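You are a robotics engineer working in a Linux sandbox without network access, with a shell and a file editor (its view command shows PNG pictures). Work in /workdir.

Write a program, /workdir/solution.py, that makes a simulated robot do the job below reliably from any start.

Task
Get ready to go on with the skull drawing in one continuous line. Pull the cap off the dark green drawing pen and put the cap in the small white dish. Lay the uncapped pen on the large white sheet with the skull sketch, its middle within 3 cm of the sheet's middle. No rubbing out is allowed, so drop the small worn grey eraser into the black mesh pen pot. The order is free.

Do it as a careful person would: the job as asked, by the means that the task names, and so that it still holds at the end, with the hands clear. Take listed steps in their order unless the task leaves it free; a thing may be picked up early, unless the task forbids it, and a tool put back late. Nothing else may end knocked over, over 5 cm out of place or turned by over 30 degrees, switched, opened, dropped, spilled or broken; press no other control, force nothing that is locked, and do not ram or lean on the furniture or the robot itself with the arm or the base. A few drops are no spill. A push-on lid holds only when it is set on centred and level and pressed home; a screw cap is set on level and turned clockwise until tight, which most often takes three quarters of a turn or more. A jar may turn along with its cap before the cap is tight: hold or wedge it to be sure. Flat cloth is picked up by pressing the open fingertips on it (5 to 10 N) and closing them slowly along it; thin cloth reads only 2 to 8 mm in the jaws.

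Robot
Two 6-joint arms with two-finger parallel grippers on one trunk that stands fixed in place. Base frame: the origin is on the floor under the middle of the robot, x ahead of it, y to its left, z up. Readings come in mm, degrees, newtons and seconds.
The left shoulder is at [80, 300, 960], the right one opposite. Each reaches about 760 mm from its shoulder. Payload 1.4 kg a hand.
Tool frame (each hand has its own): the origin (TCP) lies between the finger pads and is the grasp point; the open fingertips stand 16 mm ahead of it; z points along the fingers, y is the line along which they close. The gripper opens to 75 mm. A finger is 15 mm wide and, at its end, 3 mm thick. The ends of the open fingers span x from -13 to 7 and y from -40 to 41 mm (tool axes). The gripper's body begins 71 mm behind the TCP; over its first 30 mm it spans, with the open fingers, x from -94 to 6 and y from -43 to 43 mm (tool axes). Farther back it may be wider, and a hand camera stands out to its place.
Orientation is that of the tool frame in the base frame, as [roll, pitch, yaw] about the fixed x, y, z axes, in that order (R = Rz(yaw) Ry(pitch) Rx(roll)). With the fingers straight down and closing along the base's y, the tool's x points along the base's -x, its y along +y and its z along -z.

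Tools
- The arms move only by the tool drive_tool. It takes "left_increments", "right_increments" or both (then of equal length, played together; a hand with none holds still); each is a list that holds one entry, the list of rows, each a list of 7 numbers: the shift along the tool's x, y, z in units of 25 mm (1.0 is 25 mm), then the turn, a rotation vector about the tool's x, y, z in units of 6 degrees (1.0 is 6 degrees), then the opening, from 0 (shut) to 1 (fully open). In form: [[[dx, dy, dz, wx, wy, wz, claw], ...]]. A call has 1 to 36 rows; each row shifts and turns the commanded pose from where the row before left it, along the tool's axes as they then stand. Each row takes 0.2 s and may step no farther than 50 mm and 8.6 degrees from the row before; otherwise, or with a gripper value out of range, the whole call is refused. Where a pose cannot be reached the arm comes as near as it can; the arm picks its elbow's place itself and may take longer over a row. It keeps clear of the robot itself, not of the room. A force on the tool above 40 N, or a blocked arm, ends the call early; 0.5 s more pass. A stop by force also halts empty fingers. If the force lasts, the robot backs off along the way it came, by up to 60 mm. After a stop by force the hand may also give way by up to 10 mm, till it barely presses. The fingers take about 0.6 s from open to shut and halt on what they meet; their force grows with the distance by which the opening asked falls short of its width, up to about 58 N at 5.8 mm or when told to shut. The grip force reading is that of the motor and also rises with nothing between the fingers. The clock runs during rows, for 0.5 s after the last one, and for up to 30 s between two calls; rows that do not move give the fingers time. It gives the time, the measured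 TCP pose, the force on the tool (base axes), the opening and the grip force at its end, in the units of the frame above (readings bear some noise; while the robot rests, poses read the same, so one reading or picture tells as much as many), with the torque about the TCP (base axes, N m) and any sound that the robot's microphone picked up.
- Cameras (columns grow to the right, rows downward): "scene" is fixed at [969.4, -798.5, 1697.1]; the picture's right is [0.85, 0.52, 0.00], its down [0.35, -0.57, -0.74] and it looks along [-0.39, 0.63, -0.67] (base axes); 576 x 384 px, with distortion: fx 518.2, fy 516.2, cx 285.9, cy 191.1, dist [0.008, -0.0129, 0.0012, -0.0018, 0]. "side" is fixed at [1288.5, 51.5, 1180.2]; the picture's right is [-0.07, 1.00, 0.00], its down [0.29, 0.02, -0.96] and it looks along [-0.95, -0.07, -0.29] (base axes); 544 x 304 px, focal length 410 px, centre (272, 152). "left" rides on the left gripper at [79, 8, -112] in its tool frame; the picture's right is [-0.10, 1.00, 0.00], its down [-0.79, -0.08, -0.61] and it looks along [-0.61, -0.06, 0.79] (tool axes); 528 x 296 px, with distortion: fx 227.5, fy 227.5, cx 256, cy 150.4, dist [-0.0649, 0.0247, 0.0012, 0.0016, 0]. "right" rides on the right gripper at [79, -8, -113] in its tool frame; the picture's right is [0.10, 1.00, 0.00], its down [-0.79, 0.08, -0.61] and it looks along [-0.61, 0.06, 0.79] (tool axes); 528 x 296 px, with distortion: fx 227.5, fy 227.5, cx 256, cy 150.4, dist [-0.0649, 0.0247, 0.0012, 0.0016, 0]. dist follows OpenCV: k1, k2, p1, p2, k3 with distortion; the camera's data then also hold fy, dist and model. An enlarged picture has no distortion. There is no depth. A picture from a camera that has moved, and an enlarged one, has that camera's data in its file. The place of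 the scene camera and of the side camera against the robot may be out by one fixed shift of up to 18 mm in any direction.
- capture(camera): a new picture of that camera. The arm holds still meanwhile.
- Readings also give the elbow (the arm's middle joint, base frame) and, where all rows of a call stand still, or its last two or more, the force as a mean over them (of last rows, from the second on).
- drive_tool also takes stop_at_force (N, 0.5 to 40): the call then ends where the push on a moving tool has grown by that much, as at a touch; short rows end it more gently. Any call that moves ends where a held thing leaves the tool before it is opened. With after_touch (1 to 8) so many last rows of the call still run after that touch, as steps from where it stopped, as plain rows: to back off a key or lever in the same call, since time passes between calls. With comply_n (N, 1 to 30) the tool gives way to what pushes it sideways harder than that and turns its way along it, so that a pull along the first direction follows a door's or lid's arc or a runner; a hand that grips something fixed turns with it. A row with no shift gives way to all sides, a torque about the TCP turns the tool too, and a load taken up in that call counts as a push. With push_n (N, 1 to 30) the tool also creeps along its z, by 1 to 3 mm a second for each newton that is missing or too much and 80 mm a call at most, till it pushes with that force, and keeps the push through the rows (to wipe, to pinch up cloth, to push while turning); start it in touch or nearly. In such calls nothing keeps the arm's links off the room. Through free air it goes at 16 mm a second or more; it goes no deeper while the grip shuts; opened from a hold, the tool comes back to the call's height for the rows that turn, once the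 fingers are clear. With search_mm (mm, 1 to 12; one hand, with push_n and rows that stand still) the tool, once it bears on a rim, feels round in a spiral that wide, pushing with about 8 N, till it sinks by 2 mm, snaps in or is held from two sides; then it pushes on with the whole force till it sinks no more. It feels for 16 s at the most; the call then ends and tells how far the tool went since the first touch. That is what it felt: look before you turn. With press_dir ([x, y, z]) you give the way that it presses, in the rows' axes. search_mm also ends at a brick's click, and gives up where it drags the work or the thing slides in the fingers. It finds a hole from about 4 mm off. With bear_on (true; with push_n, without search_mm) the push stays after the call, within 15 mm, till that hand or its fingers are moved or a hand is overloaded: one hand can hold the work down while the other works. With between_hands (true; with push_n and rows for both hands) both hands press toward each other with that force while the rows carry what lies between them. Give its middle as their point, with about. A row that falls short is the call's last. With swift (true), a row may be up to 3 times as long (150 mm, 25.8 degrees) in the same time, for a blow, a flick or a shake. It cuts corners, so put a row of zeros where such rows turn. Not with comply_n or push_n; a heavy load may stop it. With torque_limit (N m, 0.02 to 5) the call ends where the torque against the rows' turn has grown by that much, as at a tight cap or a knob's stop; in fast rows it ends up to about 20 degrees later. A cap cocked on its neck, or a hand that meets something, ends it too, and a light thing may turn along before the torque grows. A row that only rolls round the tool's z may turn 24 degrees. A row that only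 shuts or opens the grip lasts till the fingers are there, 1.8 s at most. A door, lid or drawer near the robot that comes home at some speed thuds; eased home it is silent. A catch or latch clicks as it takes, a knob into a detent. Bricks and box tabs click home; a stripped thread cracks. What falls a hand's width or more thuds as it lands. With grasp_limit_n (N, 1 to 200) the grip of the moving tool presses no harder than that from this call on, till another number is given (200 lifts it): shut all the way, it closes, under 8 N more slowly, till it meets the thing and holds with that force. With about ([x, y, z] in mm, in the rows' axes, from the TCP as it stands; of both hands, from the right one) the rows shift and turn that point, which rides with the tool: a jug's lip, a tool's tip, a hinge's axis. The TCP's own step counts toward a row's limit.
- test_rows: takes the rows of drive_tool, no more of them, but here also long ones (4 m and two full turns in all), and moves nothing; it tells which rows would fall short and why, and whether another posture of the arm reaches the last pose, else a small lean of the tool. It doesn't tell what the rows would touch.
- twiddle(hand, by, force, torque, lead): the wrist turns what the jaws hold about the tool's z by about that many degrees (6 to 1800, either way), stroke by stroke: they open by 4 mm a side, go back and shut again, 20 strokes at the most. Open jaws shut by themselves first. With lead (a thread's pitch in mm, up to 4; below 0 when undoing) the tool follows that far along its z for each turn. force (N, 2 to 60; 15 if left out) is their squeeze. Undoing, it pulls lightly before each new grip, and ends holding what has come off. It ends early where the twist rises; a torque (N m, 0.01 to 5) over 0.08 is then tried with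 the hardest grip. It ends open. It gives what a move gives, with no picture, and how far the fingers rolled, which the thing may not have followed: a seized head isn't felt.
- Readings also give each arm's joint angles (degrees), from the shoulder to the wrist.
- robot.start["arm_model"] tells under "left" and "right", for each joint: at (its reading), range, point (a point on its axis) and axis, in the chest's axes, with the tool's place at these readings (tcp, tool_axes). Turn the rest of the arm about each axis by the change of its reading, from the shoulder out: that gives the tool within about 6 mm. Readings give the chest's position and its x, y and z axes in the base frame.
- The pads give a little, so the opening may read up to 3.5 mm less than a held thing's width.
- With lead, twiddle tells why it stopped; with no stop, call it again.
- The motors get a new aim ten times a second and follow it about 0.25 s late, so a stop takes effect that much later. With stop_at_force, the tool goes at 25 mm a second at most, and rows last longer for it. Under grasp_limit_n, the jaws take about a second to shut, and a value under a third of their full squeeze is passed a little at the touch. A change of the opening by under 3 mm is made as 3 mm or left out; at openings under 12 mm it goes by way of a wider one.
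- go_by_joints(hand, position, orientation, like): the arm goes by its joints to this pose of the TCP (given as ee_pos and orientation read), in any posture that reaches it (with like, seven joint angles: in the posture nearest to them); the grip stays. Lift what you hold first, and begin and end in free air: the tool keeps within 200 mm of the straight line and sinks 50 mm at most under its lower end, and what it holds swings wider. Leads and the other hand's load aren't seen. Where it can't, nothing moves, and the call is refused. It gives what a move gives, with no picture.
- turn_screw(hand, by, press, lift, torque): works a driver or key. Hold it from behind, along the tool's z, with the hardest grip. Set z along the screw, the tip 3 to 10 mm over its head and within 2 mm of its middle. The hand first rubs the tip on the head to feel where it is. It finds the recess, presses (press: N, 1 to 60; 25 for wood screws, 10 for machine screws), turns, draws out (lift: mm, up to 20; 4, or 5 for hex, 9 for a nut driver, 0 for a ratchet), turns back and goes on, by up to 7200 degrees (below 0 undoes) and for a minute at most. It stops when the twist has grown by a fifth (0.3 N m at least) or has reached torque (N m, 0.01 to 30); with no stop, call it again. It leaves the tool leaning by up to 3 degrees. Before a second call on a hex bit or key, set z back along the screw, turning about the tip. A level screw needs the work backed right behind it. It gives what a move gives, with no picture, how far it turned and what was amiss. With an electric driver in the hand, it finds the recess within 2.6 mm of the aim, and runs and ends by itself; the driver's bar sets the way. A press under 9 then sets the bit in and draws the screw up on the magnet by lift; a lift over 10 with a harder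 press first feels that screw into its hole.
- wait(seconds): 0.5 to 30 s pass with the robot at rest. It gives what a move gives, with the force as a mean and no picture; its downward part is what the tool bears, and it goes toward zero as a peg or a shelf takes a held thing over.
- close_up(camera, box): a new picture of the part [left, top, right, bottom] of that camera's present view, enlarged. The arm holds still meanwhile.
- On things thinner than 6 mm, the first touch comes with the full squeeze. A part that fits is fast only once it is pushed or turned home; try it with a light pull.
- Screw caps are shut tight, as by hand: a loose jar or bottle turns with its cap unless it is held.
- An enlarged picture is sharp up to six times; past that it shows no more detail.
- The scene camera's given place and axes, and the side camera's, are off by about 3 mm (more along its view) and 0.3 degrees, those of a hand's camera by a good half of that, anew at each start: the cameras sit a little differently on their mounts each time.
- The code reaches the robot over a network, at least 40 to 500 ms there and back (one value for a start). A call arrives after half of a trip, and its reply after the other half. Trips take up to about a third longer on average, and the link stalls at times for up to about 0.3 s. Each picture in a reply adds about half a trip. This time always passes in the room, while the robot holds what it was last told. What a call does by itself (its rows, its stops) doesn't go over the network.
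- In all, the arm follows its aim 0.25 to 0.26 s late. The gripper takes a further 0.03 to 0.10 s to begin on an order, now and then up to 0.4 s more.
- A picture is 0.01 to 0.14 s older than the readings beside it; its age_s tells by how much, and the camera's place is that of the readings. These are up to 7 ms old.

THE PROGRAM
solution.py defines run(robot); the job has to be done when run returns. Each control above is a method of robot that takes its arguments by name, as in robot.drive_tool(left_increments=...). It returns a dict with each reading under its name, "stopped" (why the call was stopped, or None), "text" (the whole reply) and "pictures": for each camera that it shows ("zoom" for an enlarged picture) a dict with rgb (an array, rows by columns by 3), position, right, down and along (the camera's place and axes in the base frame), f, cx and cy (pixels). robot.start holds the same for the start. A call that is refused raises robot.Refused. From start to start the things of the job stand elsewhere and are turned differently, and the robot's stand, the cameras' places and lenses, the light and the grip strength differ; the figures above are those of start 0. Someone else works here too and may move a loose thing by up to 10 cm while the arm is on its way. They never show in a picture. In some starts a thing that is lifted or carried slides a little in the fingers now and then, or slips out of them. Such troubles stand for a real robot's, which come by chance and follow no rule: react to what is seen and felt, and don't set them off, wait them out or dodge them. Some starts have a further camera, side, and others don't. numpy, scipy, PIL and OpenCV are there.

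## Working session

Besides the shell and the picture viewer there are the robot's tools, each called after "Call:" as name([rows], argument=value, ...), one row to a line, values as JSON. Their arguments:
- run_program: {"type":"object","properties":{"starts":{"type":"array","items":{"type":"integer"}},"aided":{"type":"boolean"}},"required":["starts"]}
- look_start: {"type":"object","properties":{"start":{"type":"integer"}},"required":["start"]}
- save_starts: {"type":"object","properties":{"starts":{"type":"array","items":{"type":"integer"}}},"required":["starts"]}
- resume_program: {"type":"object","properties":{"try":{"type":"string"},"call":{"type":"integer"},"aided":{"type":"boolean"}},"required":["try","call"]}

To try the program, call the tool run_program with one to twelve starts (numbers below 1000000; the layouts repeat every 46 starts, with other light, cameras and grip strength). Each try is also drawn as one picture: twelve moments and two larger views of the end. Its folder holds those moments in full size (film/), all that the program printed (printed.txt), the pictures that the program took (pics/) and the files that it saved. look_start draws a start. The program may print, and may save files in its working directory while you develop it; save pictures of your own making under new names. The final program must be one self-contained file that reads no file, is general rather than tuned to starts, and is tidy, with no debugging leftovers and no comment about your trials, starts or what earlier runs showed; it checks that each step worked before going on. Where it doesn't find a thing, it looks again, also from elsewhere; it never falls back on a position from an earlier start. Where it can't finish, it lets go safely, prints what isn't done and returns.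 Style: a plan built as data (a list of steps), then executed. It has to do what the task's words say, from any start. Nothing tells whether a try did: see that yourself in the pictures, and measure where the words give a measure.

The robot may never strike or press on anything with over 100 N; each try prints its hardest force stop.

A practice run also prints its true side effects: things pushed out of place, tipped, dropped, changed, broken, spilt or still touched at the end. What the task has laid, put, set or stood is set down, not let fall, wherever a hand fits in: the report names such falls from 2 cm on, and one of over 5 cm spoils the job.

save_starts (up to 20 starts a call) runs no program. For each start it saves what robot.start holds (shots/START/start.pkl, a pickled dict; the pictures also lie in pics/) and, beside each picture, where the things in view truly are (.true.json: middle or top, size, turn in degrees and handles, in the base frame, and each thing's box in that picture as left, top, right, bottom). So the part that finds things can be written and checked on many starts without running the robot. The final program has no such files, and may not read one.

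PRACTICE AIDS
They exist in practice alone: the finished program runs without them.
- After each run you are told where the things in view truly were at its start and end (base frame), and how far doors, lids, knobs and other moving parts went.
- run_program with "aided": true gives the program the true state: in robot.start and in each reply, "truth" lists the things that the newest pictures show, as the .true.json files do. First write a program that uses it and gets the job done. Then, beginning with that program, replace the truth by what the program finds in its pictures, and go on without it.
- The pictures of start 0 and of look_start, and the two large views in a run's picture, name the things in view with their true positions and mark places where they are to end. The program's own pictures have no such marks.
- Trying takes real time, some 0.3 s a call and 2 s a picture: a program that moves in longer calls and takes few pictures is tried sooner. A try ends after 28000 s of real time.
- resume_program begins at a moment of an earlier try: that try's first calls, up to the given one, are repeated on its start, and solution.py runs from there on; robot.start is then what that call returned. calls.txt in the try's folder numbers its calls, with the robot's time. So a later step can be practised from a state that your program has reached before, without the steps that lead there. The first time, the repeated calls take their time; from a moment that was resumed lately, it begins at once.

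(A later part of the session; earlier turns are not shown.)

Call:
run_program(starts=[552,553,554,555,557,559,561,563,565,567,569,577])

```text
start 552: the program ran to its end; ended at 158 s after 120 calls; force stops 0; side effects: none; picture: runs/042_start552/film.png
truly, at the start (base frame, mm): drawing pen middle [411.0, 12.0, 756.0], turned 133.0 degrees; mixing dish middle [247.0, 267.0, 765.0], turned -172.0 degrees; drawing sheet middle [639.0, 209.0, 750.0], its own corners [[390.0, 250.0, 750.0], [679.0, -42.0, 758.0], [890.0, 169.0, 754.0], [593.0, 465.0, 754.0]], 100% lying open; worn eraser middle [601.0, -166.0, 754.0], turned -173.0 degrees; pen pot middle [707.0, -190.0, 799.0], turned -112.0 degrees; blank sheet middle [441.0, 527.0, 750.0], its own corners [[262.0, 500.0, 750.0], [407.0, 349.0, 753.0], [620.0, 555.0, 757.0], [475.0, 706.0, 750.0]], 100% lying open; brown wrapping paper middle [297.0, 514.0, 752.0], its own corners [[133.0, 507.0, 750.0], [330.0, 389.0, 752.0], [475.0, 516.0, 753.0], [217.0, 689.0, 756.0]], 100% lying open; buff packing paper middle [318.0, 542.0, 752.0], its own corners [[117.0, 575.0, 756.0], [341.0, 357.0, 760.0], [509.0, 515.0, 761.0], [286.0, 745.0, 756.0]], 100% lying open; pen cap middle [367.0, -27.0, 756.0], turned 133.0 degrees; white pastel pencil middle [640.0, 547.0, 754.0], turned -52.0 degrees; model skull middle [782.0, 496.0, 826.0], turned -5.0 degrees
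truly, at the end (base frame, mm): drawing pen middle [629.0, 211.0, 756.0], turned -137.0 degrees; mixing dish middle [247.0, 267.0, 765.0], turned -172.0 degrees; drawing sheet middle [641.0, 213.0, 750.0], its own corners [[392.0, 255.0, 750.0], [679.0, -39.0, 758.0], [892.0, 170.0, 754.0], [597.0, 469.0, 754.0]], 100% lying open; worn eraser middle [704.0, -195.0, 758.0], turned 127.0 degrees; pen pot middle [707.0, -190.0, 799.0], turned -112.0 degrees; brown wrapping paper middle [297.0, 514.0, 752.0], its own corners [[133.0, 507.0, 750.0], [330.0, 389.0, 752.0], [475.0, 516.0, 753.0], [217.0, 689.0, 756.0]], 100% lying open; buff packing paper middle [318.0, 542.0, 752.0], its own corners [[117.0, 575.0, 756.0], [341.0, 357.0, 760.0], [509.0, 515.0, 761.0], [286.0, 745.0, 756.0]], 100% lying open; blank sheet middle [441.0, 527.0, 750.0], its own corners [[262.0, 500.0, 750.0], [407.0, 349.0, 753.0], [620.0, 555.0, 757.0], [475.0, 706.0, 750.0]], 100% lying open; pen cap middle [251.0, 271.0, 763.0], turned 175.0 degrees; white pastel pencil middle [640.0, 547.0, 754.0], turned -52.0 degrees; turntable plate middle [594.0, 764.0, 788.0], turned to -0.0 degrees (shut 0.0, open 360.0); model turntable middle [594.0, 764.0, 765.0], turned -45.0 degrees
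truly, parts that move: turntable plate turns from 0 (shut) to 360 (open) degrees: -0 at the start, -0 to -0 on the way, -0 at the end
The job is done.

start 553: the program ran to its end; ended at 149 s after 137 calls; force stops 0; side effects: none; picture: runs/042_start553/film.png
truly, at the start (base frame, mm): drawing pen middle [411.0, 12.0, 756.0], turned 133.0 degrees; mixing dish middle [219.0, 141.0, 765.0], turned 150.0 degrees; drawing sheet middle [639.0, 209.0, 750.0], its own corners [[390.0, 250.0, 750.0], [679.0, -42.0, 758.0], [890.0, 169.0, 754.0], [593.0, 465.0, 754.0]], 100% lying open; worn eraser middle [508.0, -81.0, 754.0], turned 14.0 degrees; pen pot middle [600.0, -188.0, 799.0], turned -178.0 degrees; blank sheet middle [441.0, 527.0, 750.0], its own corners [[262.0, 500.0, 750.0], [407.0, 349.0, 753.0], [620.0, 555.0, 757.0], [475.0, 706.0, 750.0]], 100% lying open; brown wrapping paper middle [297.0, 514.0, 752.0], its own corners [[133.0, 507.0, 750.0], [330.0, 389.0, 752.0], [475.0, 516.0, 753.0], [217.0, 689.0, 756.0]], 100% lying open; buff packing paper middle [318.0, 542.0, 752.0], its own corners [[117.0, 575.0, 756.0], [341.0, 357.0, 760.0], [509.0, 515.0, 761.0], [286.0, 745.0, 756.0]], 100% lying open; pen cap middle [367.0, -27.0, 756.0], turned 133.0 degrees; white pastel pencil middle [640.0, 547.0, 754.0], turned -52.0 degrees; model skull middle [782.0, 496.0, 826.0], turned -5.0 degrees
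truly, at the end (base frame, mm): drawing pen middle [638.0, 201.0, 756.0], turned 50.0 degrees; mixing dish middle [219.0, 142.0, 765.0], turned 149.0 degrees; drawing sheet middle [639.0, 212.0, 750.0], its own corners [[390.0, 253.0, 750.0], [678.0, -40.0, 758.0], [890.0, 171.0, 754.0], [593.0, 468.0, 754.0]], 100% lying open; worn eraser middle [609.0, -187.0, 764.0], turned 7.0 degrees; pen pot middle [600.0, -188.0, 799.0], turned -177.0 degrees; brown wrapping paper middle [297.0, 514.0, 752.0], its own corners [[133.0, 507.0, 750.0], [330.0, 389.0, 752.0], [475.0, 516.0, 753.0], [217.0, 689.0, 756.0]], 100% lying open; buff packing paper middle [318.0, 542.0, 752.0], its own corners [[117.0, 575.0, 756.0], [341.0, 357.0, 760.0], [509.0, 515.0, 761.0], [286.0, 745.0, 756.0]], 100% lying open; blank sheet middle [441.0, 527.0, 750.0], its own corners [[262.0, 500.0, 750.0], [407.0, 349.0, 753.0], [620.0, 555.0, 757.0], [475.0, 706.0, 750.0]], 100% lying open; pen cap middle [224.0, 146.0, 763.0], turned 7.0 degrees; white pastel pencil middle [640.0, 547.0, 754.0], turned -52.0 degrees; turntable plate middle [594.0, 764.0, 788.0], turned to -0.0 degrees (shut 0.0, open 360.0)
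truly, parts that move: turntable plate turns from 0 (shut) to 360 (open) degrees: -0 at the start, -0 to -0 on the way, -0 at the end
The job is done.

start 554: the program ran to its end; ended at 163 s after 117 calls; force stops 0; side effects: none; picture: runs/042_start554/film.png
truly, at the start (base frame, mm): drawing pen middle [447.0, 48.0, 756.0], turned 133.0 degrees; mixing dish middle [250.0, 248.0, 765.0], turned -131.0 degrees; drawing sheet middle [674.0, 245.0, 750.0], its own corners [[425.0, 285.0, 750.0], [714.0, -7.0, 758.0], [925.0, 204.0, 754.0], [628.0, 501.0, 754.0]], 100% lying open; worn eraser middle [416.0, -84.0, 754.0], turned -88.0 degrees; pen pot middle [688.0, -128.0, 799.0], turned -85.0 degrees; brown wrapping paper middle [333.0, 550.0, 752.0], its own corners [[169.0, 543.0, 750.0], [365.0, 424.0, 752.0], [510.0, 551.0, 753.0], [252.0, 724.0, 756.0]], 100% lying open; blank sheet middle [477.0, 563.0, 750.0], its own corners [[297.0, 535.0, 750.0], [443.0, 384.0, 753.0], [656.0, 591.0, 757.0], [510.0, 741.0, 750.0]], 100% lying open; buff packing paper middle [354.0, 578.0, 752.0], its own corners [[152.0, 611.0, 756.0], [377.0, 392.0, 760.0], [545.0, 550.0, 761.0], [321.0, 780.0, 756.0]], 100% lying open; pen cap middle [402.0, 9.0, 756.0], turned 133.0 degrees; white pastel pencil middle [675.0, 582.0, 754.0], turned -52.0 degrees
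truly, at the end (base frame, mm): drawing pen middle [672.0, 247.0, 756.0], turned -109.0 degrees; mixing dish middle [250.0, 248.0, 765.0], turned -131.0 degrees; drawing sheet middle [677.0, 245.0, 750.0], its own corners [[429.0, 285.0, 750.0], [717.0, -7.0, 758.0], [929.0, 204.0, 754.0], [631.0, 501.0, 754.0]], 100% lying open; worn eraser middle [694.0, -149.0, 758.0], turned 67.0 degrees; pen pot middle [688.0, -128.0, 799.0], turned -85.0 degrees; brown wrapping paper middle [333.0, 550.0, 752.0], its own corners [[169.0, 543.0, 750.0], [365.0, 424.0, 752.0], [510.0, 551.0, 753.0], [252.0, 724.0, 756.0]], 100% lying open; buff packing paper middle [354.0, 578.0, 752.0], its own corners [[152.0, 611.0, 756.0], [377.0, 392.0, 760.0], [545.0, 550.0, 761.0], [321.0, 780.0, 756.0]], 100% lying open; blank sheet middle [477.0, 563.0, 750.0], its own corners [[297.0, 535.0, 750.0], [443.0, 384.0, 753.0], [656.0, 591.0, 757.0], [510.0, 741.0, 750.0]], 100% lying open; pen cap middle [250.0, 249.0, 763.0], turned -170.0 degrees; white pastel pencil middle [675.0, 582.0, 754.0], turned -52.0 degrees
The job is done.

start 555: the program ran to its end; ended at 124 s after 117 calls; force stops 0; side effects: none; picture: runs/042_start555/film.png
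truly, at the start (base frame, mm): drawing pen middle [376.0, 48.0, 756.0], turned 133.0 degrees; mixing dish middle [249.0, 139.0, 765.0], turned -82.0 degrees; drawing sheet middle [603.0, 245.0, 750.0], its own corners [[354.0, 285.0, 750.0], [643.0, -7.0, 758.0], [854.0, 204.0, 754.0], [557.0, 501.0, 754.0]], 100% lying open; worn eraser middle [545.0, -215.0, 754.0], turned -117.0 degrees; pen pot middle [510.0, -78.0, 799.0], turned -175.0 degrees; blank sheet middle [406.0, 563.0, 750.0], its own corners [[226.0, 535.0, 750.0], [372.0, 384.0, 753.0], [585.0, 591.0, 757.0], [440.0, 741.0, 750.0]], 100% lying open; brown wrapping paper middle [262.0, 550.0, 752.0], its own corners [[98.0, 543.0, 750.0], [294.0, 424.0, 752.0], [439.0, 551.0, 753.0], [181.0, 724.0, 756.0]], 100% lying open; pen cap middle [332.0, 9.0, 756.0], turned 133.0 degrees; buff packing paper middle [283.0, 578.0, 752.0], its own corners [[81.0, 611.0, 756.0], [306.0, 392.0, 760.0], [474.0, 550.0, 761.0], [251.0, 780.0, 756.0]], 100% lying open; white pastel pencil middle [605.0, 582.0, 754.0], turned -52.0 degrees; ink bottle cap middle [809.0, 341.0, 803.0], turned -25.0 degrees; ink bottle middle [809.0, 341.0, 778.0], turned -25.0 degrees; model skull middle [747.0, 531.0, 826.0], turned -5.0 degrees
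truly, at the end (base frame, mm): drawing pen middle [601.0, 246.0, 756.0], turned -146.0 degrees; mixing dish middle [249.0, 139.0, 765.0], turned -82.0 degrees; drawing sheet middle [607.0, 247.0, 750.0], its own corners [[359.0, 289.0, 750.0], [646.0, -4.0, 758.0], [858.0, 205.0, 754.0], [563.0, 504.0, 754.0]], 100% lying open; worn eraser middle [510.0, -76.0, 758.0], turned -96.0 degrees; pen pot middle [510.0, -78.0, 799.0], turned -175.0 degrees; brown wrapping paper middle [262.0, 550.0, 752.0], its own corners [[98.0, 543.0, 750.0], [294.0, 424.0, 752.0], [439.0, 551.0, 753.0], [181.0, 724.0, 756.0]], 100% lying open; buff packing paper middle [283.0, 578.0, 752.0], its own corners [[81.0, 611.0, 756.0], [306.0, 392.0, 760.0], [474.0, 550.0, 761.0], [251.0, 780.0, 756.0]], 100% lying open; blank sheet middle [406.0, 563.0, 750.0], its own corners [[226.0, 535.0, 750.0], [372.0, 384.0, 753.0], [585.0, 591.0, 757.0], [440.0, 741.0, 750.0]], 100% lying open; white pastel pencil middle [605.0, 582.0, 754.0], turned -52.0 degrees; pen cap middle [252.0, 142.0, 763.0], turned 178.0 degrees; turntable plate middle [559.0, 799.0, 788.0], turned to -0.0 degrees (shut 0.0, open 360.0)
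truly, parts that move: turntable plate turns from 0 (shut) to 360 (open) degrees: -0 at the start, -0 to -0 on the way, -0 at the end
The job is done.

start 557: the program ran to its end; ended at 160 s after 123 calls; force stops 0; side effects: none; picture: runs/042_start557/film.png
truly, at the start (base frame, mm): drawing pen middle [411.0, 12.0, 756.0], turned 133.0 degrees; mixing dish middle [327.0, 144.0, 765.0], turned -149.0 degrees; drawing sheet middle [639.0, 209.0, 750.0], its own corners [[390.0, 250.0, 750.0], [679.0, -42.0, 758.0], [890.0, 169.0, 754.0], [593.0, 465.0, 754.0]], 100% lying open; worn eraser middle [474.0, -40.0, 754.0], turned 167.0 degrees; pen pot middle [657.0, -170.0, 799.0], turned -3.0 degrees; blank sheet middle [441.0, 527.0, 750.0], its own corners [[262.0, 500.0, 750.0], [407.0, 349.0, 753.0], [620.0, 555.0, 757.0], [475.0, 706.0, 750.0]], 100% lying open; brown wrapping paper middle [297.0, 514.0, 752.0], its own corners [[133.0, 507.0, 750.0], [330.0, 389.0, 752.0], [475.0, 516.0, 753.0], [217.0, 689.0, 756.0]], 100% lying open; buff packing paper middle [318.0, 542.0, 752.0], its own corners [[117.0, 575.0, 756.0], [341.0, 357.0, 760.0], [509.0, 515.0, 761.0], [286.0, 745.0, 756.0]], 100% lying open; pen cap middle [367.0, -27.0, 756.0], turned 133.0 degrees; white pastel pencil middle [640.0, 547.0, 754.0], turned -52.0 degrees; model skull middle [782.0, 496.0, 826.0], turned -5.0 degrees
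truly, at the end (base frame, mm): drawing pen middle [641.0, 203.0, 756.0], turned -132.0 degrees; mixing dish middle [327.0, 144.0, 765.0], turned -149.0 degrees; drawing sheet middle [634.0, 206.0, 750.0], its own corners [[385.0, 246.0, 750.0], [675.0, -45.0, 758.0], [886.0, 166.0, 754.0], [588.0, 462.0, 754.0]], 100% lying open; worn eraser middle [662.0, -182.0, 763.0], turned 102.0 degrees; pen pot middle [657.0, -170.0, 799.0], turned -2.0 degrees; brown wrapping paper middle [297.0, 514.0, 752.0], its own corners [[133.0, 507.0, 750.0], [330.0, 389.0, 752.0], [475.0, 516.0, 753.0], [217.0, 689.0, 756.0]], 100% lying open; buff packing paper middle [318.0, 542.0, 752.0], its own corners [[117.0, 575.0, 756.0], [341.0, 357.0, 760.0], [509.0, 515.0, 761.0], [286.0, 745.0, 756.0]], 100% lying open; blank sheet middle [441.0, 527.0, 750.0], its own corners [[262.0, 500.0, 750.0], [407.0, 349.0, 753.0], [620.0, 555.0, 757.0], [475.0, 706.0, 750.0]], 100% lying open; pen cap middle [330.0, 147.0, 763.0], turned 179.0 degrees; white pastel pencil middle [640.0, 547.0, 754.0], turned -52.0 degrees; turntable plate middle [594.0, 764.0, 788.0], turned to -0.0 degrees (shut 0.0, open 360.0)
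truly, parts that move: turntable plate turns from 0 (shut) to 360 (open) degrees: -0 at the start, -0 to -0 on the way, -0 at the end
The job is done.

start 559: the program ran to its end; ended at 153 s after 135 calls; force stops 0; side effects: none; picture: runs/042_start559/film.png
truly, at the start (base frame, mm): drawing pen middle [376.0, 48.0, 756.0], turned 133.0 degrees; mixing dish middle [346.0, 197.0, 765.0], turned 176.0 degrees; drawing sheet middle [603.0, 245.0, 750.0], its own corners [[354.0, 285.0, 750.0], [643.0, -7.0, 758.0], [854.0, 204.0, 754.0], [557.0, 501.0, 754.0]], 100% lying open; worn eraser middle [530.0, -234.0, 754.0], turned 131.0 degrees; pen pot middle [596.0, -107.0, 799.0], turned 158.0 degrees; blank sheet middle [406.0, 563.0, 750.0], its own corners [[226.0, 535.0, 750.0], [372.0, 384.0, 753.0], [585.0, 591.0, 757.0], [440.0, 741.0, 750.0]], 100% lying open; brown wrapping paper middle [262.0, 550.0, 752.0], its own corners [[98.0, 543.0, 750.0], [294.0, 424.0, 752.0], [439.0, 551.0, 753.0], [181.0, 724.0, 756.0]], 100% lying open; buff packing paper middle [283.0, 578.0, 752.0], its own corners [[81.0, 611.0, 756.0], [306.0, 392.0, 760.0], [474.0, 550.0, 761.0], [251.0, 780.0, 756.0]], 100% lying open; pen cap middle [332.0, 9.0, 756.0], turned 133.0 degrees; white pastel pencil middle [605.0, 582.0, 754.0], turned -52.0 degrees; ink bottle cap middle [809.0, 341.0, 803.0], turned -25.0 degrees; model skull middle [747.0, 531.0, 826.0], turned -5.0 degrees; ink bottle middle [809.0, 341.0, 778.0], turned -25.0 degrees
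truly, at the end (base frame, mm): drawing pen middle [608.0, 234.0, 756.0], turned -150.0 degrees; mixing dish middle [347.0, 199.0, 765.0], turned 175.0 degrees; drawing sheet middle [601.0, 243.0, 750.0], its own corners [[352.0, 283.0, 750.0], [642.0, -8.0, 758.0], [852.0, 204.0, 754.0], [554.0, 499.0, 754.0]], 100% lying open; worn eraser middle [616.0, -113.0, 758.0], turned -117.0 degrees; pen pot middle [596.0, -107.0, 799.0], turned 158.0 degrees; brown wrapping paper middle [262.0, 550.0, 752.0], its own corners [[98.0, 543.0, 750.0], [294.0, 424.0, 752.0], [439.0, 551.0, 753.0], [181.0, 724.0, 756.0]], 100% lying open; buff packing paper middle [283.0, 578.0, 752.0], its own corners [[81.0, 611.0, 756.0], [306.0, 392.0, 760.0], [474.0, 550.0, 761.0], [251.0, 780.0, 756.0]], 100% lying open; blank sheet middle [406.0, 563.0, 750.0], its own corners [[226.0, 535.0, 750.0], [372.0, 384.0, 753.0], [585.0, 591.0, 757.0], [440.0, 741.0, 750.0]], 100% lying open; pen cap middle [350.0, 204.0, 763.0], turned 169.0 degrees; white pastel pencil middle [605.0, 582.0, 754.0], turned -52.0 degrees; turntable plate middle [559.0, 799.0, 788.0], turned to -0.0 degrees (shut 0.0, open 360.0)
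truly, parts that move: turntable plate turns from 0 (shut) to 360 (open) degrees: -0 at the start, -0 to -0 on the way, -0 at the end
The job is done.

start 561: the program ran to its end; ended at 289 s after 219 calls; force stops 0; side effects: none; picture: runs/042_start561/film.png
truly, at the start (base frame, mm): drawing pen middle [447.0, 48.0, 756.0], turned 133.0 degrees; mixing dish middle [403.0, 208.0, 765.0], turned -95.0 degrees; drawing sheet middle [674.0, 245.0, 750.0], its own corners [[425.0, 285.0, 750.0], [714.0, -7.0, 758.0], [925.0, 204.0, 754.0], [628.0, 501.0, 754.0]], 100% lying open; worn eraser middle [486.0, -9.0, 754.0], turned -54.0 degrees; pen pot middle [600.0, -9.0, 799.0], turned -26.0 degrees; brown wrapping paper middle [333.0, 550.0, 752.0], its own corners [[169.0, 543.0, 750.0], [365.0, 424.0, 752.0], [510.0, 551.0, 753.0], [252.0, 724.0, 756.0]], 100% lying open; blank sheet middle [477.0, 563.0, 750.0], its own corners [[297.0, 535.0, 750.0], [443.0, 384.0, 753.0], [656.0, 591.0, 757.0], [510.0, 741.0, 750.0]], 100% lying open; buff packing paper middle [354.0, 578.0, 752.0], its own corners [[152.0, 611.0, 756.0], [377.0, 392.0, 760.0], [545.0, 550.0, 761.0], [321.0, 780.0, 756.0]], 100% lying open; pen cap middle [402.0, 9.0, 756.0], turned 133.0 degrees; white pastel pencil middle [675.0, 582.0, 754.0], turned -52.0 degrees
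truly, at the end (base frame, mm): drawing pen middle [675.0, 257.0, 756.0], turned 78.0 degrees; mixing dish middle [403.0, 208.0, 765.0], turned -95.0 degrees; drawing sheet middle [678.0, 246.0, 750.0], its own corners [[430.0, 287.0, 750.0], [718.0, -5.0, 758.0], [929.0, 205.0, 754.0], [633.0, 502.0, 754.0]], 100% lying open; worn eraser middle [601.0, 1.0, 758.0], turned -6.0 degrees; pen pot middle [600.0, -9.0, 799.0], turned -26.0 degrees; brown wrapping paper middle [333.0, 550.0, 752.0], its own corners [[169.0, 543.0, 750.0], [365.0, 424.0, 752.0], [510.0, 551.0, 753.0], [252.0, 724.0, 756.0]], 100% lying open; buff packing paper middle [354.0, 578.0, 752.0], its own corners [[152.0, 611.0, 756.0], [377.0, 392.0, 760.0], [545.0, 550.0, 761.0], [321.0, 780.0, 756.0]], 100% lying open; blank sheet middle [477.0, 563.0, 750.0], its own corners [[297.0, 535.0, 750.0], [443.0, 384.0, 753.0], [656.0, 591.0, 757.0], [510.0, 741.0, 750.0]], 100% lying open; pen cap middle [409.0, 209.0, 763.0], turned -21.0 degrees; white pastel pencil middle [675.0, 582.0, 754.0], turned -52.0 degrees
The job is done.

start 563: the program ran to its end; ended at 138 s after 118 calls; force stops 0; side effects: none; picture: runs/042_start563/film.png
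truly, at the start (base frame, mm): drawing pen middle [447.0, 48.0, 756.0], turned 133.0 degrees; mixing dish middle [278.0, 162.0, 765.0], turned 134.0 degrees; drawing sheet middle [674.0, 245.0, 750.0], its own corners [[425.0, 285.0, 750.0], [714.0, -7.0, 758.0], [925.0, 204.0, 754.0], [628.0, 501.0, 754.0]], 100% lying open; worn eraser middle [585.0, -35.0, 754.0], turned -9.0 degrees; pen pot middle [609.0, -152.0, 799.0], turned -96.0 degrees; brown wrapping paper middle [333.0, 550.0, 752.0], its own corners [[169.0, 543.0, 750.0], [365.0, 424.0, 752.0], [510.0, 551.0, 753.0], [252.0, 724.0, 756.0]], 100% lying open; blank sheet middle [477.0, 563.0, 750.0], its own corners [[297.0, 535.0, 750.0], [443.0, 384.0, 753.0], [656.0, 591.0, 757.0], [510.0, 741.0, 750.0]], 100% lying open; buff packing paper middle [354.0, 578.0, 752.0], its own corners [[152.0, 611.0, 756.0], [377.0, 392.0, 760.0], [545.0, 550.0, 761.0], [321.0, 780.0, 756.0]], 100% lying open; pen cap middle [402.0, 9.0, 756.0], turned 133.0 degrees; white pastel pencil middle [675.0, 582.0, 754.0], turned -52.0 degrees
truly, at the end (base frame, mm): drawing pen middle [664.0, 248.0, 756.0], turned -100.0 degrees; mixing dish middle [278.0, 162.0, 765.0], turned 134.0 degrees; drawing sheet middle [675.0, 250.0, 750.0], its own corners [[426.0, 292.0, 750.0], [713.0, -2.0, 758.0], [926.0, 207.0, 754.0], [631.0, 506.0, 754.0]], 100% lying open; worn eraser middle [613.0, -155.0, 763.0], turned 43.0 degrees; pen pot middle [609.0, -152.0, 799.0], turned -96.0 degrees; brown wrapping paper middle [333.0, 550.0, 752.0], its own corners [[169.0, 543.0, 750.0], [365.0, 424.0, 752.0], [510.0, 551.0, 753.0], [252.0, 724.0, 756.0]], 100% lying open; buff packing paper middle [354.0, 578.0, 752.0], its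 own corners [[152.0, 611.0, 756.0], [377.0, 392.0, 760.0], [545.0, 550.0, 761.0], [321.0, 780.0, 756.0]], 100% lying open; blank sheet middle [477.0, 563.0, 750.0], its own corners [[297.0, 535.0, 750.0], [443.0, 384.0, 753.0], [656.0, 591.0, 757.0], [510.0, 741.0, 750.0]], 100% lying open; pen cap middle [281.0, 167.0, 763.0], turned -172.0 degrees; white pastel pencil middle [675.0, 582.0, 754.0], turned -52.0 degrees
The job is done.

start 565: the program ran to its end; ended at 125 s after 114 calls; force stops 0; side effects: none; picture: runs/042_start565/film.png
truly, at the start (base frame, mm): drawing pen middle [411.0, 12.0, 756.0], turned 133.0 degrees; mixing dish middle [278.0, 77.0, 765.0], turned 91.0 degrees; drawing sheet middle [639.0, 209.0, 750.0], its own corners [[390.0, 250.0, 750.0], [679.0, -42.0, 758.0], [890.0, 169.0, 754.0], [593.0, 465.0, 754.0]], 100% lying open; worn eraser middle [509.0, -256.0, 754.0], turned 175.0 degrees; pen pot middle [640.0, -121.0, 799.0], turned 2.0 degrees; blank sheet middle [441.0, 527.0, 750.0], its own corners [[262.0, 500.0, 750.0], [407.0, 349.0, 753.0], [620.0, 555.0, 757.0], [475.0, 706.0, 750.0]], 100% lying open; brown wrapping paper middle [297.0, 514.0, 752.0], its own corners [[133.0, 507.0, 750.0], [330.0, 389.0, 752.0], [475.0, 516.0, 753.0], [217.0, 689.0, 756.0]], 100% lying open; buff packing paper middle [318.0, 542.0, 752.0], its own corners [[117.0, 575.0, 756.0], [341.0, 357.0, 760.0], [509.0, 515.0, 761.0], [286.0, 745.0, 756.0]], 100% lying open; pen cap middle [367.0, -27.0, 756.0], turned 133.0 degrees; white pastel pencil middle [640.0, 547.0, 754.0], turned -52.0 degrees; model skull middle [782.0, 496.0, 826.0], turned -5.0 degrees
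truly, at the end (base frame, mm): drawing pen middle [629.0, 216.0, 756.0], turned -130.0 degrees; mixing dish middle [278.0, 77.0, 765.0], turned 91.0 degrees; drawing sheet middle [636.0, 210.0, 750.0], its own corners [[387.0, 249.0, 750.0], [678.0, -41.0, 758.0], [887.0, 171.0, 754.0], [588.0, 466.0, 754.0]], 100% lying open; worn eraser middle [656.0, -96.0, 764.0], turned 149.0 degrees; pen pot middle [640.0, -121.0, 799.0], turned 2.0 degrees; brown wrapping paper middle [297.0, 514.0, 752.0], its own corners [[133.0, 507.0, 750.0], [330.0, 389.0, 752.0], [475.0, 516.0, 753.0], [217.0, 689.0, 756.0]], 100% lying open; buff packing paper middle [318.0, 542.0, 752.0], its own corners [[117.0, 575.0, 756.0], [341.0, 357.0, 760.0], [509.0, 515.0, 761.0], [286.0, 745.0, 756.0]], 100% lying open; blank sheet middle [441.0, 527.0, 750.0], its own corners [[262.0, 500.0, 750.0], [407.0, 349.0, 753.0], [620.0, 555.0, 757.0], [475.0, 706.0, 750.0]], 100% lying open; white pastel pencil middle [640.0, 547.0, 754.0], turned -52.0 degrees; turntable plate middle [594.0, 764.0, 788.0], turned to -0.0 degrees (shut 0.0, open 360.0)
truly, parts that move: turntable plate turns from 0 (shut) to 360 (open) degrees: -0 at the start, -0 to -0 on the way, -0 at the end
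The job is done.

start 567: the program ran to its end; ended at 177 s after 118 calls; force stops 0; side effects: none; picture: runs/042_start567/film.png
truly, at the start (base frame, mm): drawing pen middle [447.0, -23.0, 756.0], turned 133.0 degrees; mixing dish middle [305.0, 225.0, 765.0], turned -116.0 degrees; drawing sheet middle [674.0, 174.0, 750.0], its own corners [[425.0, 215.0, 750.0], [714.0, -77.0, 758.0], [925.0, 133.0, 754.0], [628.0, 430.0, 754.0]], 100% lying open; worn eraser middle [601.0, -312.0, 754.0], turned 122.0 degrees; pen pot middle [554.0, -148.0, 799.0], turned 129.0 degrees; brown wrapping paper middle [333.0, 479.0, 752.0], its own corners [[169.0, 472.0, 750.0], [365.0, 353.0, 752.0], [510.0, 480.0, 753.0], [252.0, 654.0, 756.0]], 100% lying open; blank sheet middle [477.0, 492.0, 750.0], its own corners [[297.0, 464.0, 750.0], [443.0, 313.0, 753.0], [656.0, 520.0, 757.0], [510.0, 671.0, 750.0]], 100% lying open; buff packing paper middle [354.0, 507.0, 752.0], its own corners [[152.0, 540.0, 756.0], [377.0, 322.0, 760.0], [545.0, 480.0, 761.0], [321.0, 709.0, 756.0]], 100% lying open; pen cap middle [402.0, -62.0, 756.0], turned 133.0 degrees; white pastel pencil middle [675.0, 512.0, 754.0], turned -52.0 degrees
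truly, at the end (base frame, mm): drawing pen middle [662.0, 175.0, 756.0], turned -114.0 degrees; mixing dish middle [306.0, 226.0, 765.0], turned -116.0 degrees; drawing sheet middle [672.0, 171.0, 750.0], its own corners [[422.0, 207.0, 750.0], [717.0, -79.0, 758.0], [924.0, 136.0, 754.0], [621.0, 426.0, 754.0]], 100% lying open; worn eraser middle [548.0, -147.0, 758.0], turned 140.0 degrees; pen pot middle [554.0, -148.0, 799.0], turned 129.0 degrees; brown wrapping paper middle [333.0, 479.0, 752.0], its own corners [[169.0, 472.0, 750.0], [365.0, 353.0, 752.0], [510.0, 480.0, 753.0], [252.0, 654.0, 756.0]], 100% lying open; buff packing paper middle [354.0, 507.0, 752.0], its own corners [[152.0, 540.0, 756.0], [377.0, 322.0, 760.0], [545.0, 480.0, 761.0], [321.0, 709.0, 756.0]], 100% lying open; blank sheet middle [477.0, 492.0, 750.0], its own corners [[297.0, 464.0, 750.0], [443.0, 313.0, 753.0], [656.0, 520.0, 757.0], [510.0, 671.0, 750.0]], 100% lying open; pen cap middle [309.0, 231.0, 763.0], turned -176.0 degrees
truly, parts that move: turntable plate turns from 0 (shut) to 360 (open) degrees: -0 at the start, -0 to -0 on the way, -0 at the end
The job is done.

start 569: the program ran to its end; ended at 150 s after 121 calls; force stops 0; side effects: none; picture: runs/042_start569/film.png
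truly, at the start (base frame, mm): drawing pen middle [376.0, 48.0, 756.0], turned 133.0 degrees; mixing dish middle [288.0, 190.0, 765.0], turned -70.0 degrees; drawing sheet middle [603.0, 245.0, 750.0], its own corners [[354.0, 285.0, 750.0], [643.0, -7.0, 758.0], [854.0, 204.0, 754.0], [557.0, 501.0, 754.0]], 100% lying open; worn eraser middle [505.0, -205.0, 754.0], turned -157.0 degrees; pen pot middle [583.0, -51.0, 799.0], turned 17.0 degrees; blank sheet middle [406.0, 563.0, 750.0], its own corners [[226.0, 535.0, 750.0], [372.0, 384.0, 753.0], [585.0, 591.0, 757.0], [440.0, 741.0, 750.0]], 100% lying open; brown wrapping paper middle [262.0, 550.0, 752.0], its own corners [[98.0, 543.0, 750.0], [294.0, 424.0, 752.0], [439.0, 551.0, 753.0], [181.0, 724.0, 756.0]], 100% lying open; buff packing paper middle [283.0, 578.0, 752.0], its own corners [[81.0, 611.0, 756.0], [306.0, 392.0, 760.0], [474.0, 550.0, 761.0], [251.0, 780.0, 756.0]], 100% lying open; pen cap middle [332.0, 9.0, 756.0], turned 133.0 degrees; white pastel pencil middle [605.0, 582.0, 754.0], turned -52.0 degrees; ink bottle cap middle [809.0, 341.0, 803.0], turned -25.0 degrees; model skull middle [747.0, 531.0, 826.0], turned -5.0 degrees; ink bottle middle [809.0, 341.0, 778.0], turned -25.0 degrees
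truly, at the end (base frame, mm): drawing pen middle [594.0, 253.0, 756.0], turned -148.0 degrees; mixing dish middle [289.0, 191.0, 765.0], turned -71.0 degrees; drawing sheet middle [602.0, 247.0, 750.0], its own corners [[352.0, 277.0, 750.0], [652.0, -3.0, 758.0], [854.0, 217.0, 754.0], [545.0, 501.0, 754.0]], 100% lying open; worn eraser middle [603.0, -60.0, 763.0], turned -57.0 degrees; pen pot middle [583.0, -51.0, 799.0], turned 17.0 degrees; brown wrapping paper middle [262.0, 550.0, 752.0], its own corners [[98.0, 543.0, 750.0], [294.0, 424.0, 752.0], [439.0, 551.0, 753.0], [181.0, 724.0, 756.0]], 100% lying open; buff packing paper middle [283.0, 578.0, 752.0], its own corners [[81.0, 611.0, 756.0], [306.0, 392.0, 760.0], [474.0, 550.0, 761.0], [251.0, 780.0, 756.0]], 100% lying open; blank sheet middle [406.0, 563.0, 750.0], its own corners [[226.0, 535.0, 750.0], [372.0, 384.0, 753.0], [585.0, 591.0, 757.0], [440.0, 741.0, 750.0]], 100% lying open; pen cap middle [292.0, 193.0, 765.0], turned 93.0 degrees; white pastel pencil middle [605.0, 582.0, 754.0], turned -52.0 degrees; turntable plate middle [559.0, 799.0, 788.0], turned to -0.0 degrees (shut 0.0, open 360.0)
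truly, parts that move: turntable plate turns from 0 (shut) to 360 (open) degrees: -0 at the start, -0 to -0 on the way, -0 at the end
The job is done.

start 577: the program ran to its end; ended at 133 s after 116 calls; force stops 0; side effects: none; picture: runs/042_start577/film.png
truly, at the start (base frame, mm): drawing pen middle [376.0, 48.0, 756.0], turned 133.0 degrees; mixing dish middle [332.0, 153.0, 765.0], turned -165.0 degrees; drawing sheet middle [603.0, 245.0, 750.0], its own corners [[354.0, 285.0, 750.0], [643.0, -7.0, 758.0], [854.0, 204.0, 754.0], [557.0, 501.0, 754.0]], 100% lying open; worn eraser middle [525.0, -115.0, 754.0], turned -28.0 degrees; pen pot middle [496.0, 33.0, 799.0], turned 109.0 degrees; blank sheet middle [406.0, 563.0, 750.0], its own corners [[226.0, 535.0, 750.0], [372.0, 384.0, 753.0], [585.0, 591.0, 757.0], [440.0, 741.0, 750.0]], 100% lying open; brown wrapping paper middle [262.0, 550.0, 752.0], its own corners [[98.0, 543.0, 750.0], [294.0, 424.0, 752.0], [439.0, 551.0, 753.0], [181.0, 724.0, 756.0]], 100% lying open; pen cap middle [332.0, 9.0, 756.0], turned 133.0 degrees; buff packing paper middle [283.0, 578.0, 752.0], its own corners [[81.0, 611.0, 756.0], [306.0, 392.0, 760.0], [474.0, 550.0, 761.0], [251.0, 780.0, 756.0]], 100% lying open; white pastel pencil middle [605.0, 582.0, 754.0], turned -52.0 degrees; ink bottle cap middle [809.0, 341.0, 803.0], turned -25.0 degrees; ink bottle middle [809.0, 341.0, 778.0], turned -25.0 degrees; model skull middle [747.0, 531.0, 826.0], turned -5.0 degrees
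truly, at the end (base frame, mm): drawing pen middle [600.0, 248.0, 756.0], turned -151.0 degrees; mixing dish middle [333.0, 155.0, 765.0], turned -163.0 degrees; drawing sheet middle [599.0, 242.0, 750.0], its own corners [[349.0, 280.0, 750.0], [642.0, -8.0, 758.0], [851.0, 205.0, 754.0], [549.0, 498.0, 754.0]], 100% lying open; worn eraser middle [493.0, 28.0, 764.0], turned -4.0 degrees; pen pot middle [496.0, 33.0, 799.0], turned 109.0 degrees; brown wrapping paper middle [262.0, 550.0, 752.0], its own corners [[98.0, 543.0, 750.0], [294.0, 424.0, 752.0], [439.0, 551.0, 753.0], [181.0, 724.0, 756.0]], 100% lying open; buff packing paper middle [283.0, 578.0, 752.0], its own corners [[81.0, 611.0, 756.0], [306.0, 392.0, 760.0], [474.0, 550.0, 761.0], [251.0, 780.0, 756.0]], 100% lying open; blank sheet middle [406.0, 563.0, 750.0], its own corners [[226.0, 535.0, 750.0], [372.0, 384.0, 753.0], [585.0, 591.0, 757.0], [440.0, 741.0, 750.0]], 100% lying open; pen cap middle [335.0, 161.0, 763.0], turned 164.0 degrees; white pastel pencil middle [605.0, 582.0, 754.0], turned -52.0 degrees; turntable plate middle [559.0, 799.0, 788.0], turned to -0.0 degrees (shut 0.0, open 360.0)
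truly, parts that move: turntable plate turns from 0 (shut) to 360 (open) degrees: -0 at the start, -0 to -0 on the way, -0 at the end
The job is done.
```

View /workdir/runs/042_start565/film.png

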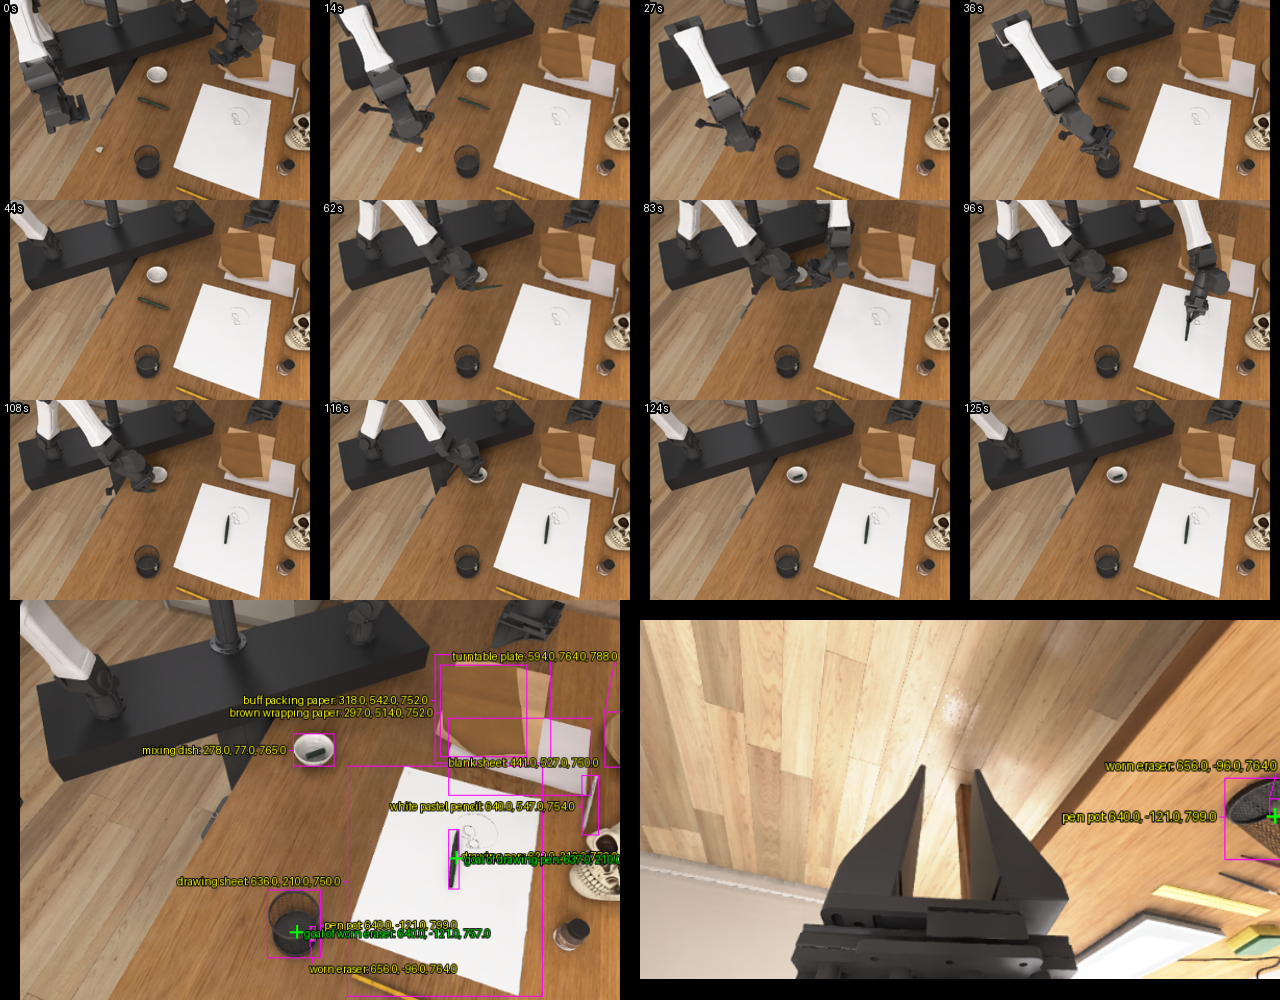

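```bash
cd /workdir && head -5 runs/042_start561/calls.txt | cut -c1-250; grep -n -i -E "stop|left the" runs/042_start561/calls.txt | cut -c1-220; grep -n grasp_limit runs/042_start561/calls.txt | cut -c1-200; ls runs/042_start565 runs/042_start565/film; ls runs/042_start565/pics | tail -8
```

```text
1 2.4 s drive_tool
2 4.5 s drive_tool
3 4.7 s capture
4 5.1 s close_up
5 5.4 s close_up
runs/042_start565:
calls.txt
film
film.png
pics
printed.txt
solution.py

runs/042_start565/film:
00_0s.png
01_14s.png
02_27s.png
03_36s.png
04_44s.png
05_62s.png
06_83s.png
07_96s.png
08_108s.png
09_116s.png
10_124s.png
11_125s.png
124_scene.json
124_scene.png
125_zoom.json
125_zoom.png
126_scene.json
126_scene.png
127_zoom.json
127_zoom.png
```

View /workdir/runs/042_start561/film.png

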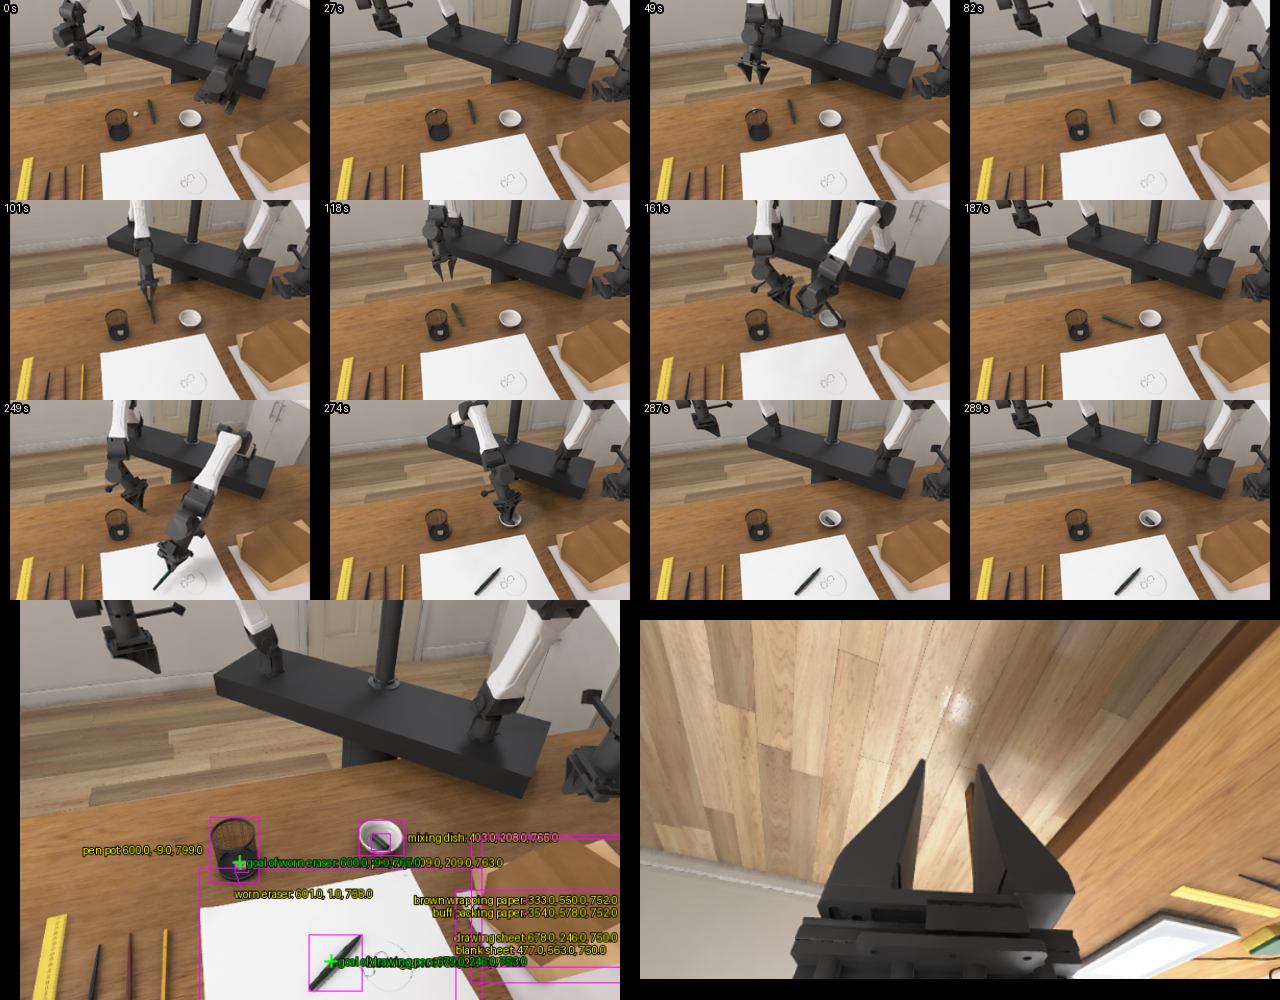

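```bash
cd /workdir && awk '{printf "%s:%s:%s ", $1,$2,substr($4,1,3)} END{print ""}' runs/042_start561/calls.txt
```

```text
1:2.4:dri 2:4.5:dri 3:4.7:cap 4:5.1:clo 5:5.4:clo 6:5.7:clo 7:6.0:clo 8:7.6:clo 9:8.0:clo 10:8.5:clo 11:9.1:clo 12:10.8:cap 13:11.2:clo 14:12.8:dri 15:17.4:dri 16:17.6:cap 17:18.6:cap 18:21.2:dri 19:21.4:cap 20:22.2:cap 21:27.1:dri 22:27.3:cap 23:27.7:cap 24:28.1:clo 25:28.4:clo 26:28.7:clo 27:29.0:clo 28:31.5:dri 29:31.7:cap 30:34.7:dri 31:34.9:cap 32:37.8:dri 33:38.0:cap 34:39.0:clo 35:42.9:dri 36:43.9:dri 37:47.7:dri 38:47.9:cap 39:49.0:cap 40:51.9:dri 41:52.1:cap 42:54.4:dri 43:54.5:cap 44:56.2:dri 45:57.1:dri 46:58.2:dri 47:59.1:dri 48:61.6:dri 49:63.1:dri 50:66.4:dri 51:66.6:cap 52:67.3:cap 53:68.7:dri 54:68.9:cap 55:69.6:cap 56:70.9:dri 57:71.8:dri 58:72.9:dri 59:73.1:cap 60:74.2:dri 61:75.8:dri 62:77.6:dri 63:82.5:dri 64:82.7:cap 65:83.1:clo 66:83.5:cap 67:83.9:clo 68:85.3:dri 69:89.3:dri 70:89.5:cap 71:90.6:cap 72:93.1:dri 73:93.3:cap 74:95.5:dri 75:95.7:cap 76:97.4:dri 77:98.3:dri 78:99.4:dri 79:100.3:dri 80:101.4:dri 81:103.2:dri 82:105.2:dri 83:106.3:dri 84:110.7:dri 85:110.8:cap 86:111.2:clo 87:112.6:dri 88:116.5:dri 89:116.7:cap 90:117.8:cap 91:120.3:dri 92:120.5:cap 93:122.5:dri 94:122.7:cap 95:124.5:dri 96:125.4:dri 97:126.5:dri 98:127.4:dri 99:128.7:dri 100:130.2:dri 101:132.3:dri 102:132.5:cap 103:134.5:dri 104:135.6:dri 105:136.6:dri 106:137.8:dri 107:142.6:dri 108:142.8:cap 109:143.8:cap 110:145.8:dri 111:145.9:cap 112:148.0:dri 113:148.2:cap 114:149.7:dri 115:150.6:dri 116:151.6:dri 117:152.5:dri 118:153.6:dri 119:155.3:dri 120:156.7:dri 121:158.0:dri 122:159.5:dri 123:160.8:dri 124:162.9:dri 125:165.1:dri 126:169.7:dri 127:171.4:dri 128:171.6:cap 129:173.6:dri 130:174.5:dri 131:175.6:dri 132:176.4:dri 133:177.4:dri 134:179.1:dri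 135:180.8:dri 136:185.5:dri 137:185.7:cap 138:186.1:clo 139:186.5:cap 140:187.0:clo 141:188.3:dri 142:193.1:dri 143:193.3:cap 144:194.2:cap 145:196.9:dri 146:197.1:cap 147:199.1:dri 148:199.3:cap 149:200.9:dri 150:201.8:dri 151:202.7:dri 152:203.6:dri 153:204.5:dri 154:205.6:dri 155:207.1:dri 156:208.2:dri 157:208.4:cap 158:210.2:dri 159:211.3:dri 160:212.4:dri 161:213.4:dri 162:214.5:dri 163:219.2:dri 164:219.4:cap 165:220.3:cap 166:222.4:dri 167:222.6:cap 168:224.6:dri 169:224.8:cap 170:226.3:dri 171:227.2:dri 172:228.1:dri 173:229.0:dri 174:229.9:dri 175:231.0:dri 176:232.8:dri 177:234.1:dri 178:235.4:dri 179:236.7:dri 180:238.0:dri 181:239.4:dri 182:240.8:dri 183:242.2:dri 184:244.7:dri 185:248.9:dri 186:249.1:cap 187:250.7:dri 188:251.5:dri 189:252.6:dri 190:253.7:dri 191:254.6:dri 192:254.8:cap 193:256.1:dri 194:257.6:dri 195:259.5:dri 196:263.3:dri 197:263.5:cap 198:264.0:clo 199:268.6:dri 200:268.8:cap 201:269.6:cap 202:271.0:dri 203:271.2:cap 204:272.0:cap 205:273.2:dri 206:274.3:dri 207:274.5:cap 208:275.5:dri 209:277.5:dri 210:279.2:dri 211:286.0:dri 212:286.2:cap 213:286.5:clo 214:286.9:cap 215:287.3:clo 216:287.6:cap 217:288.2:clo 218:288.7:cap 219:289.0:clo 
```

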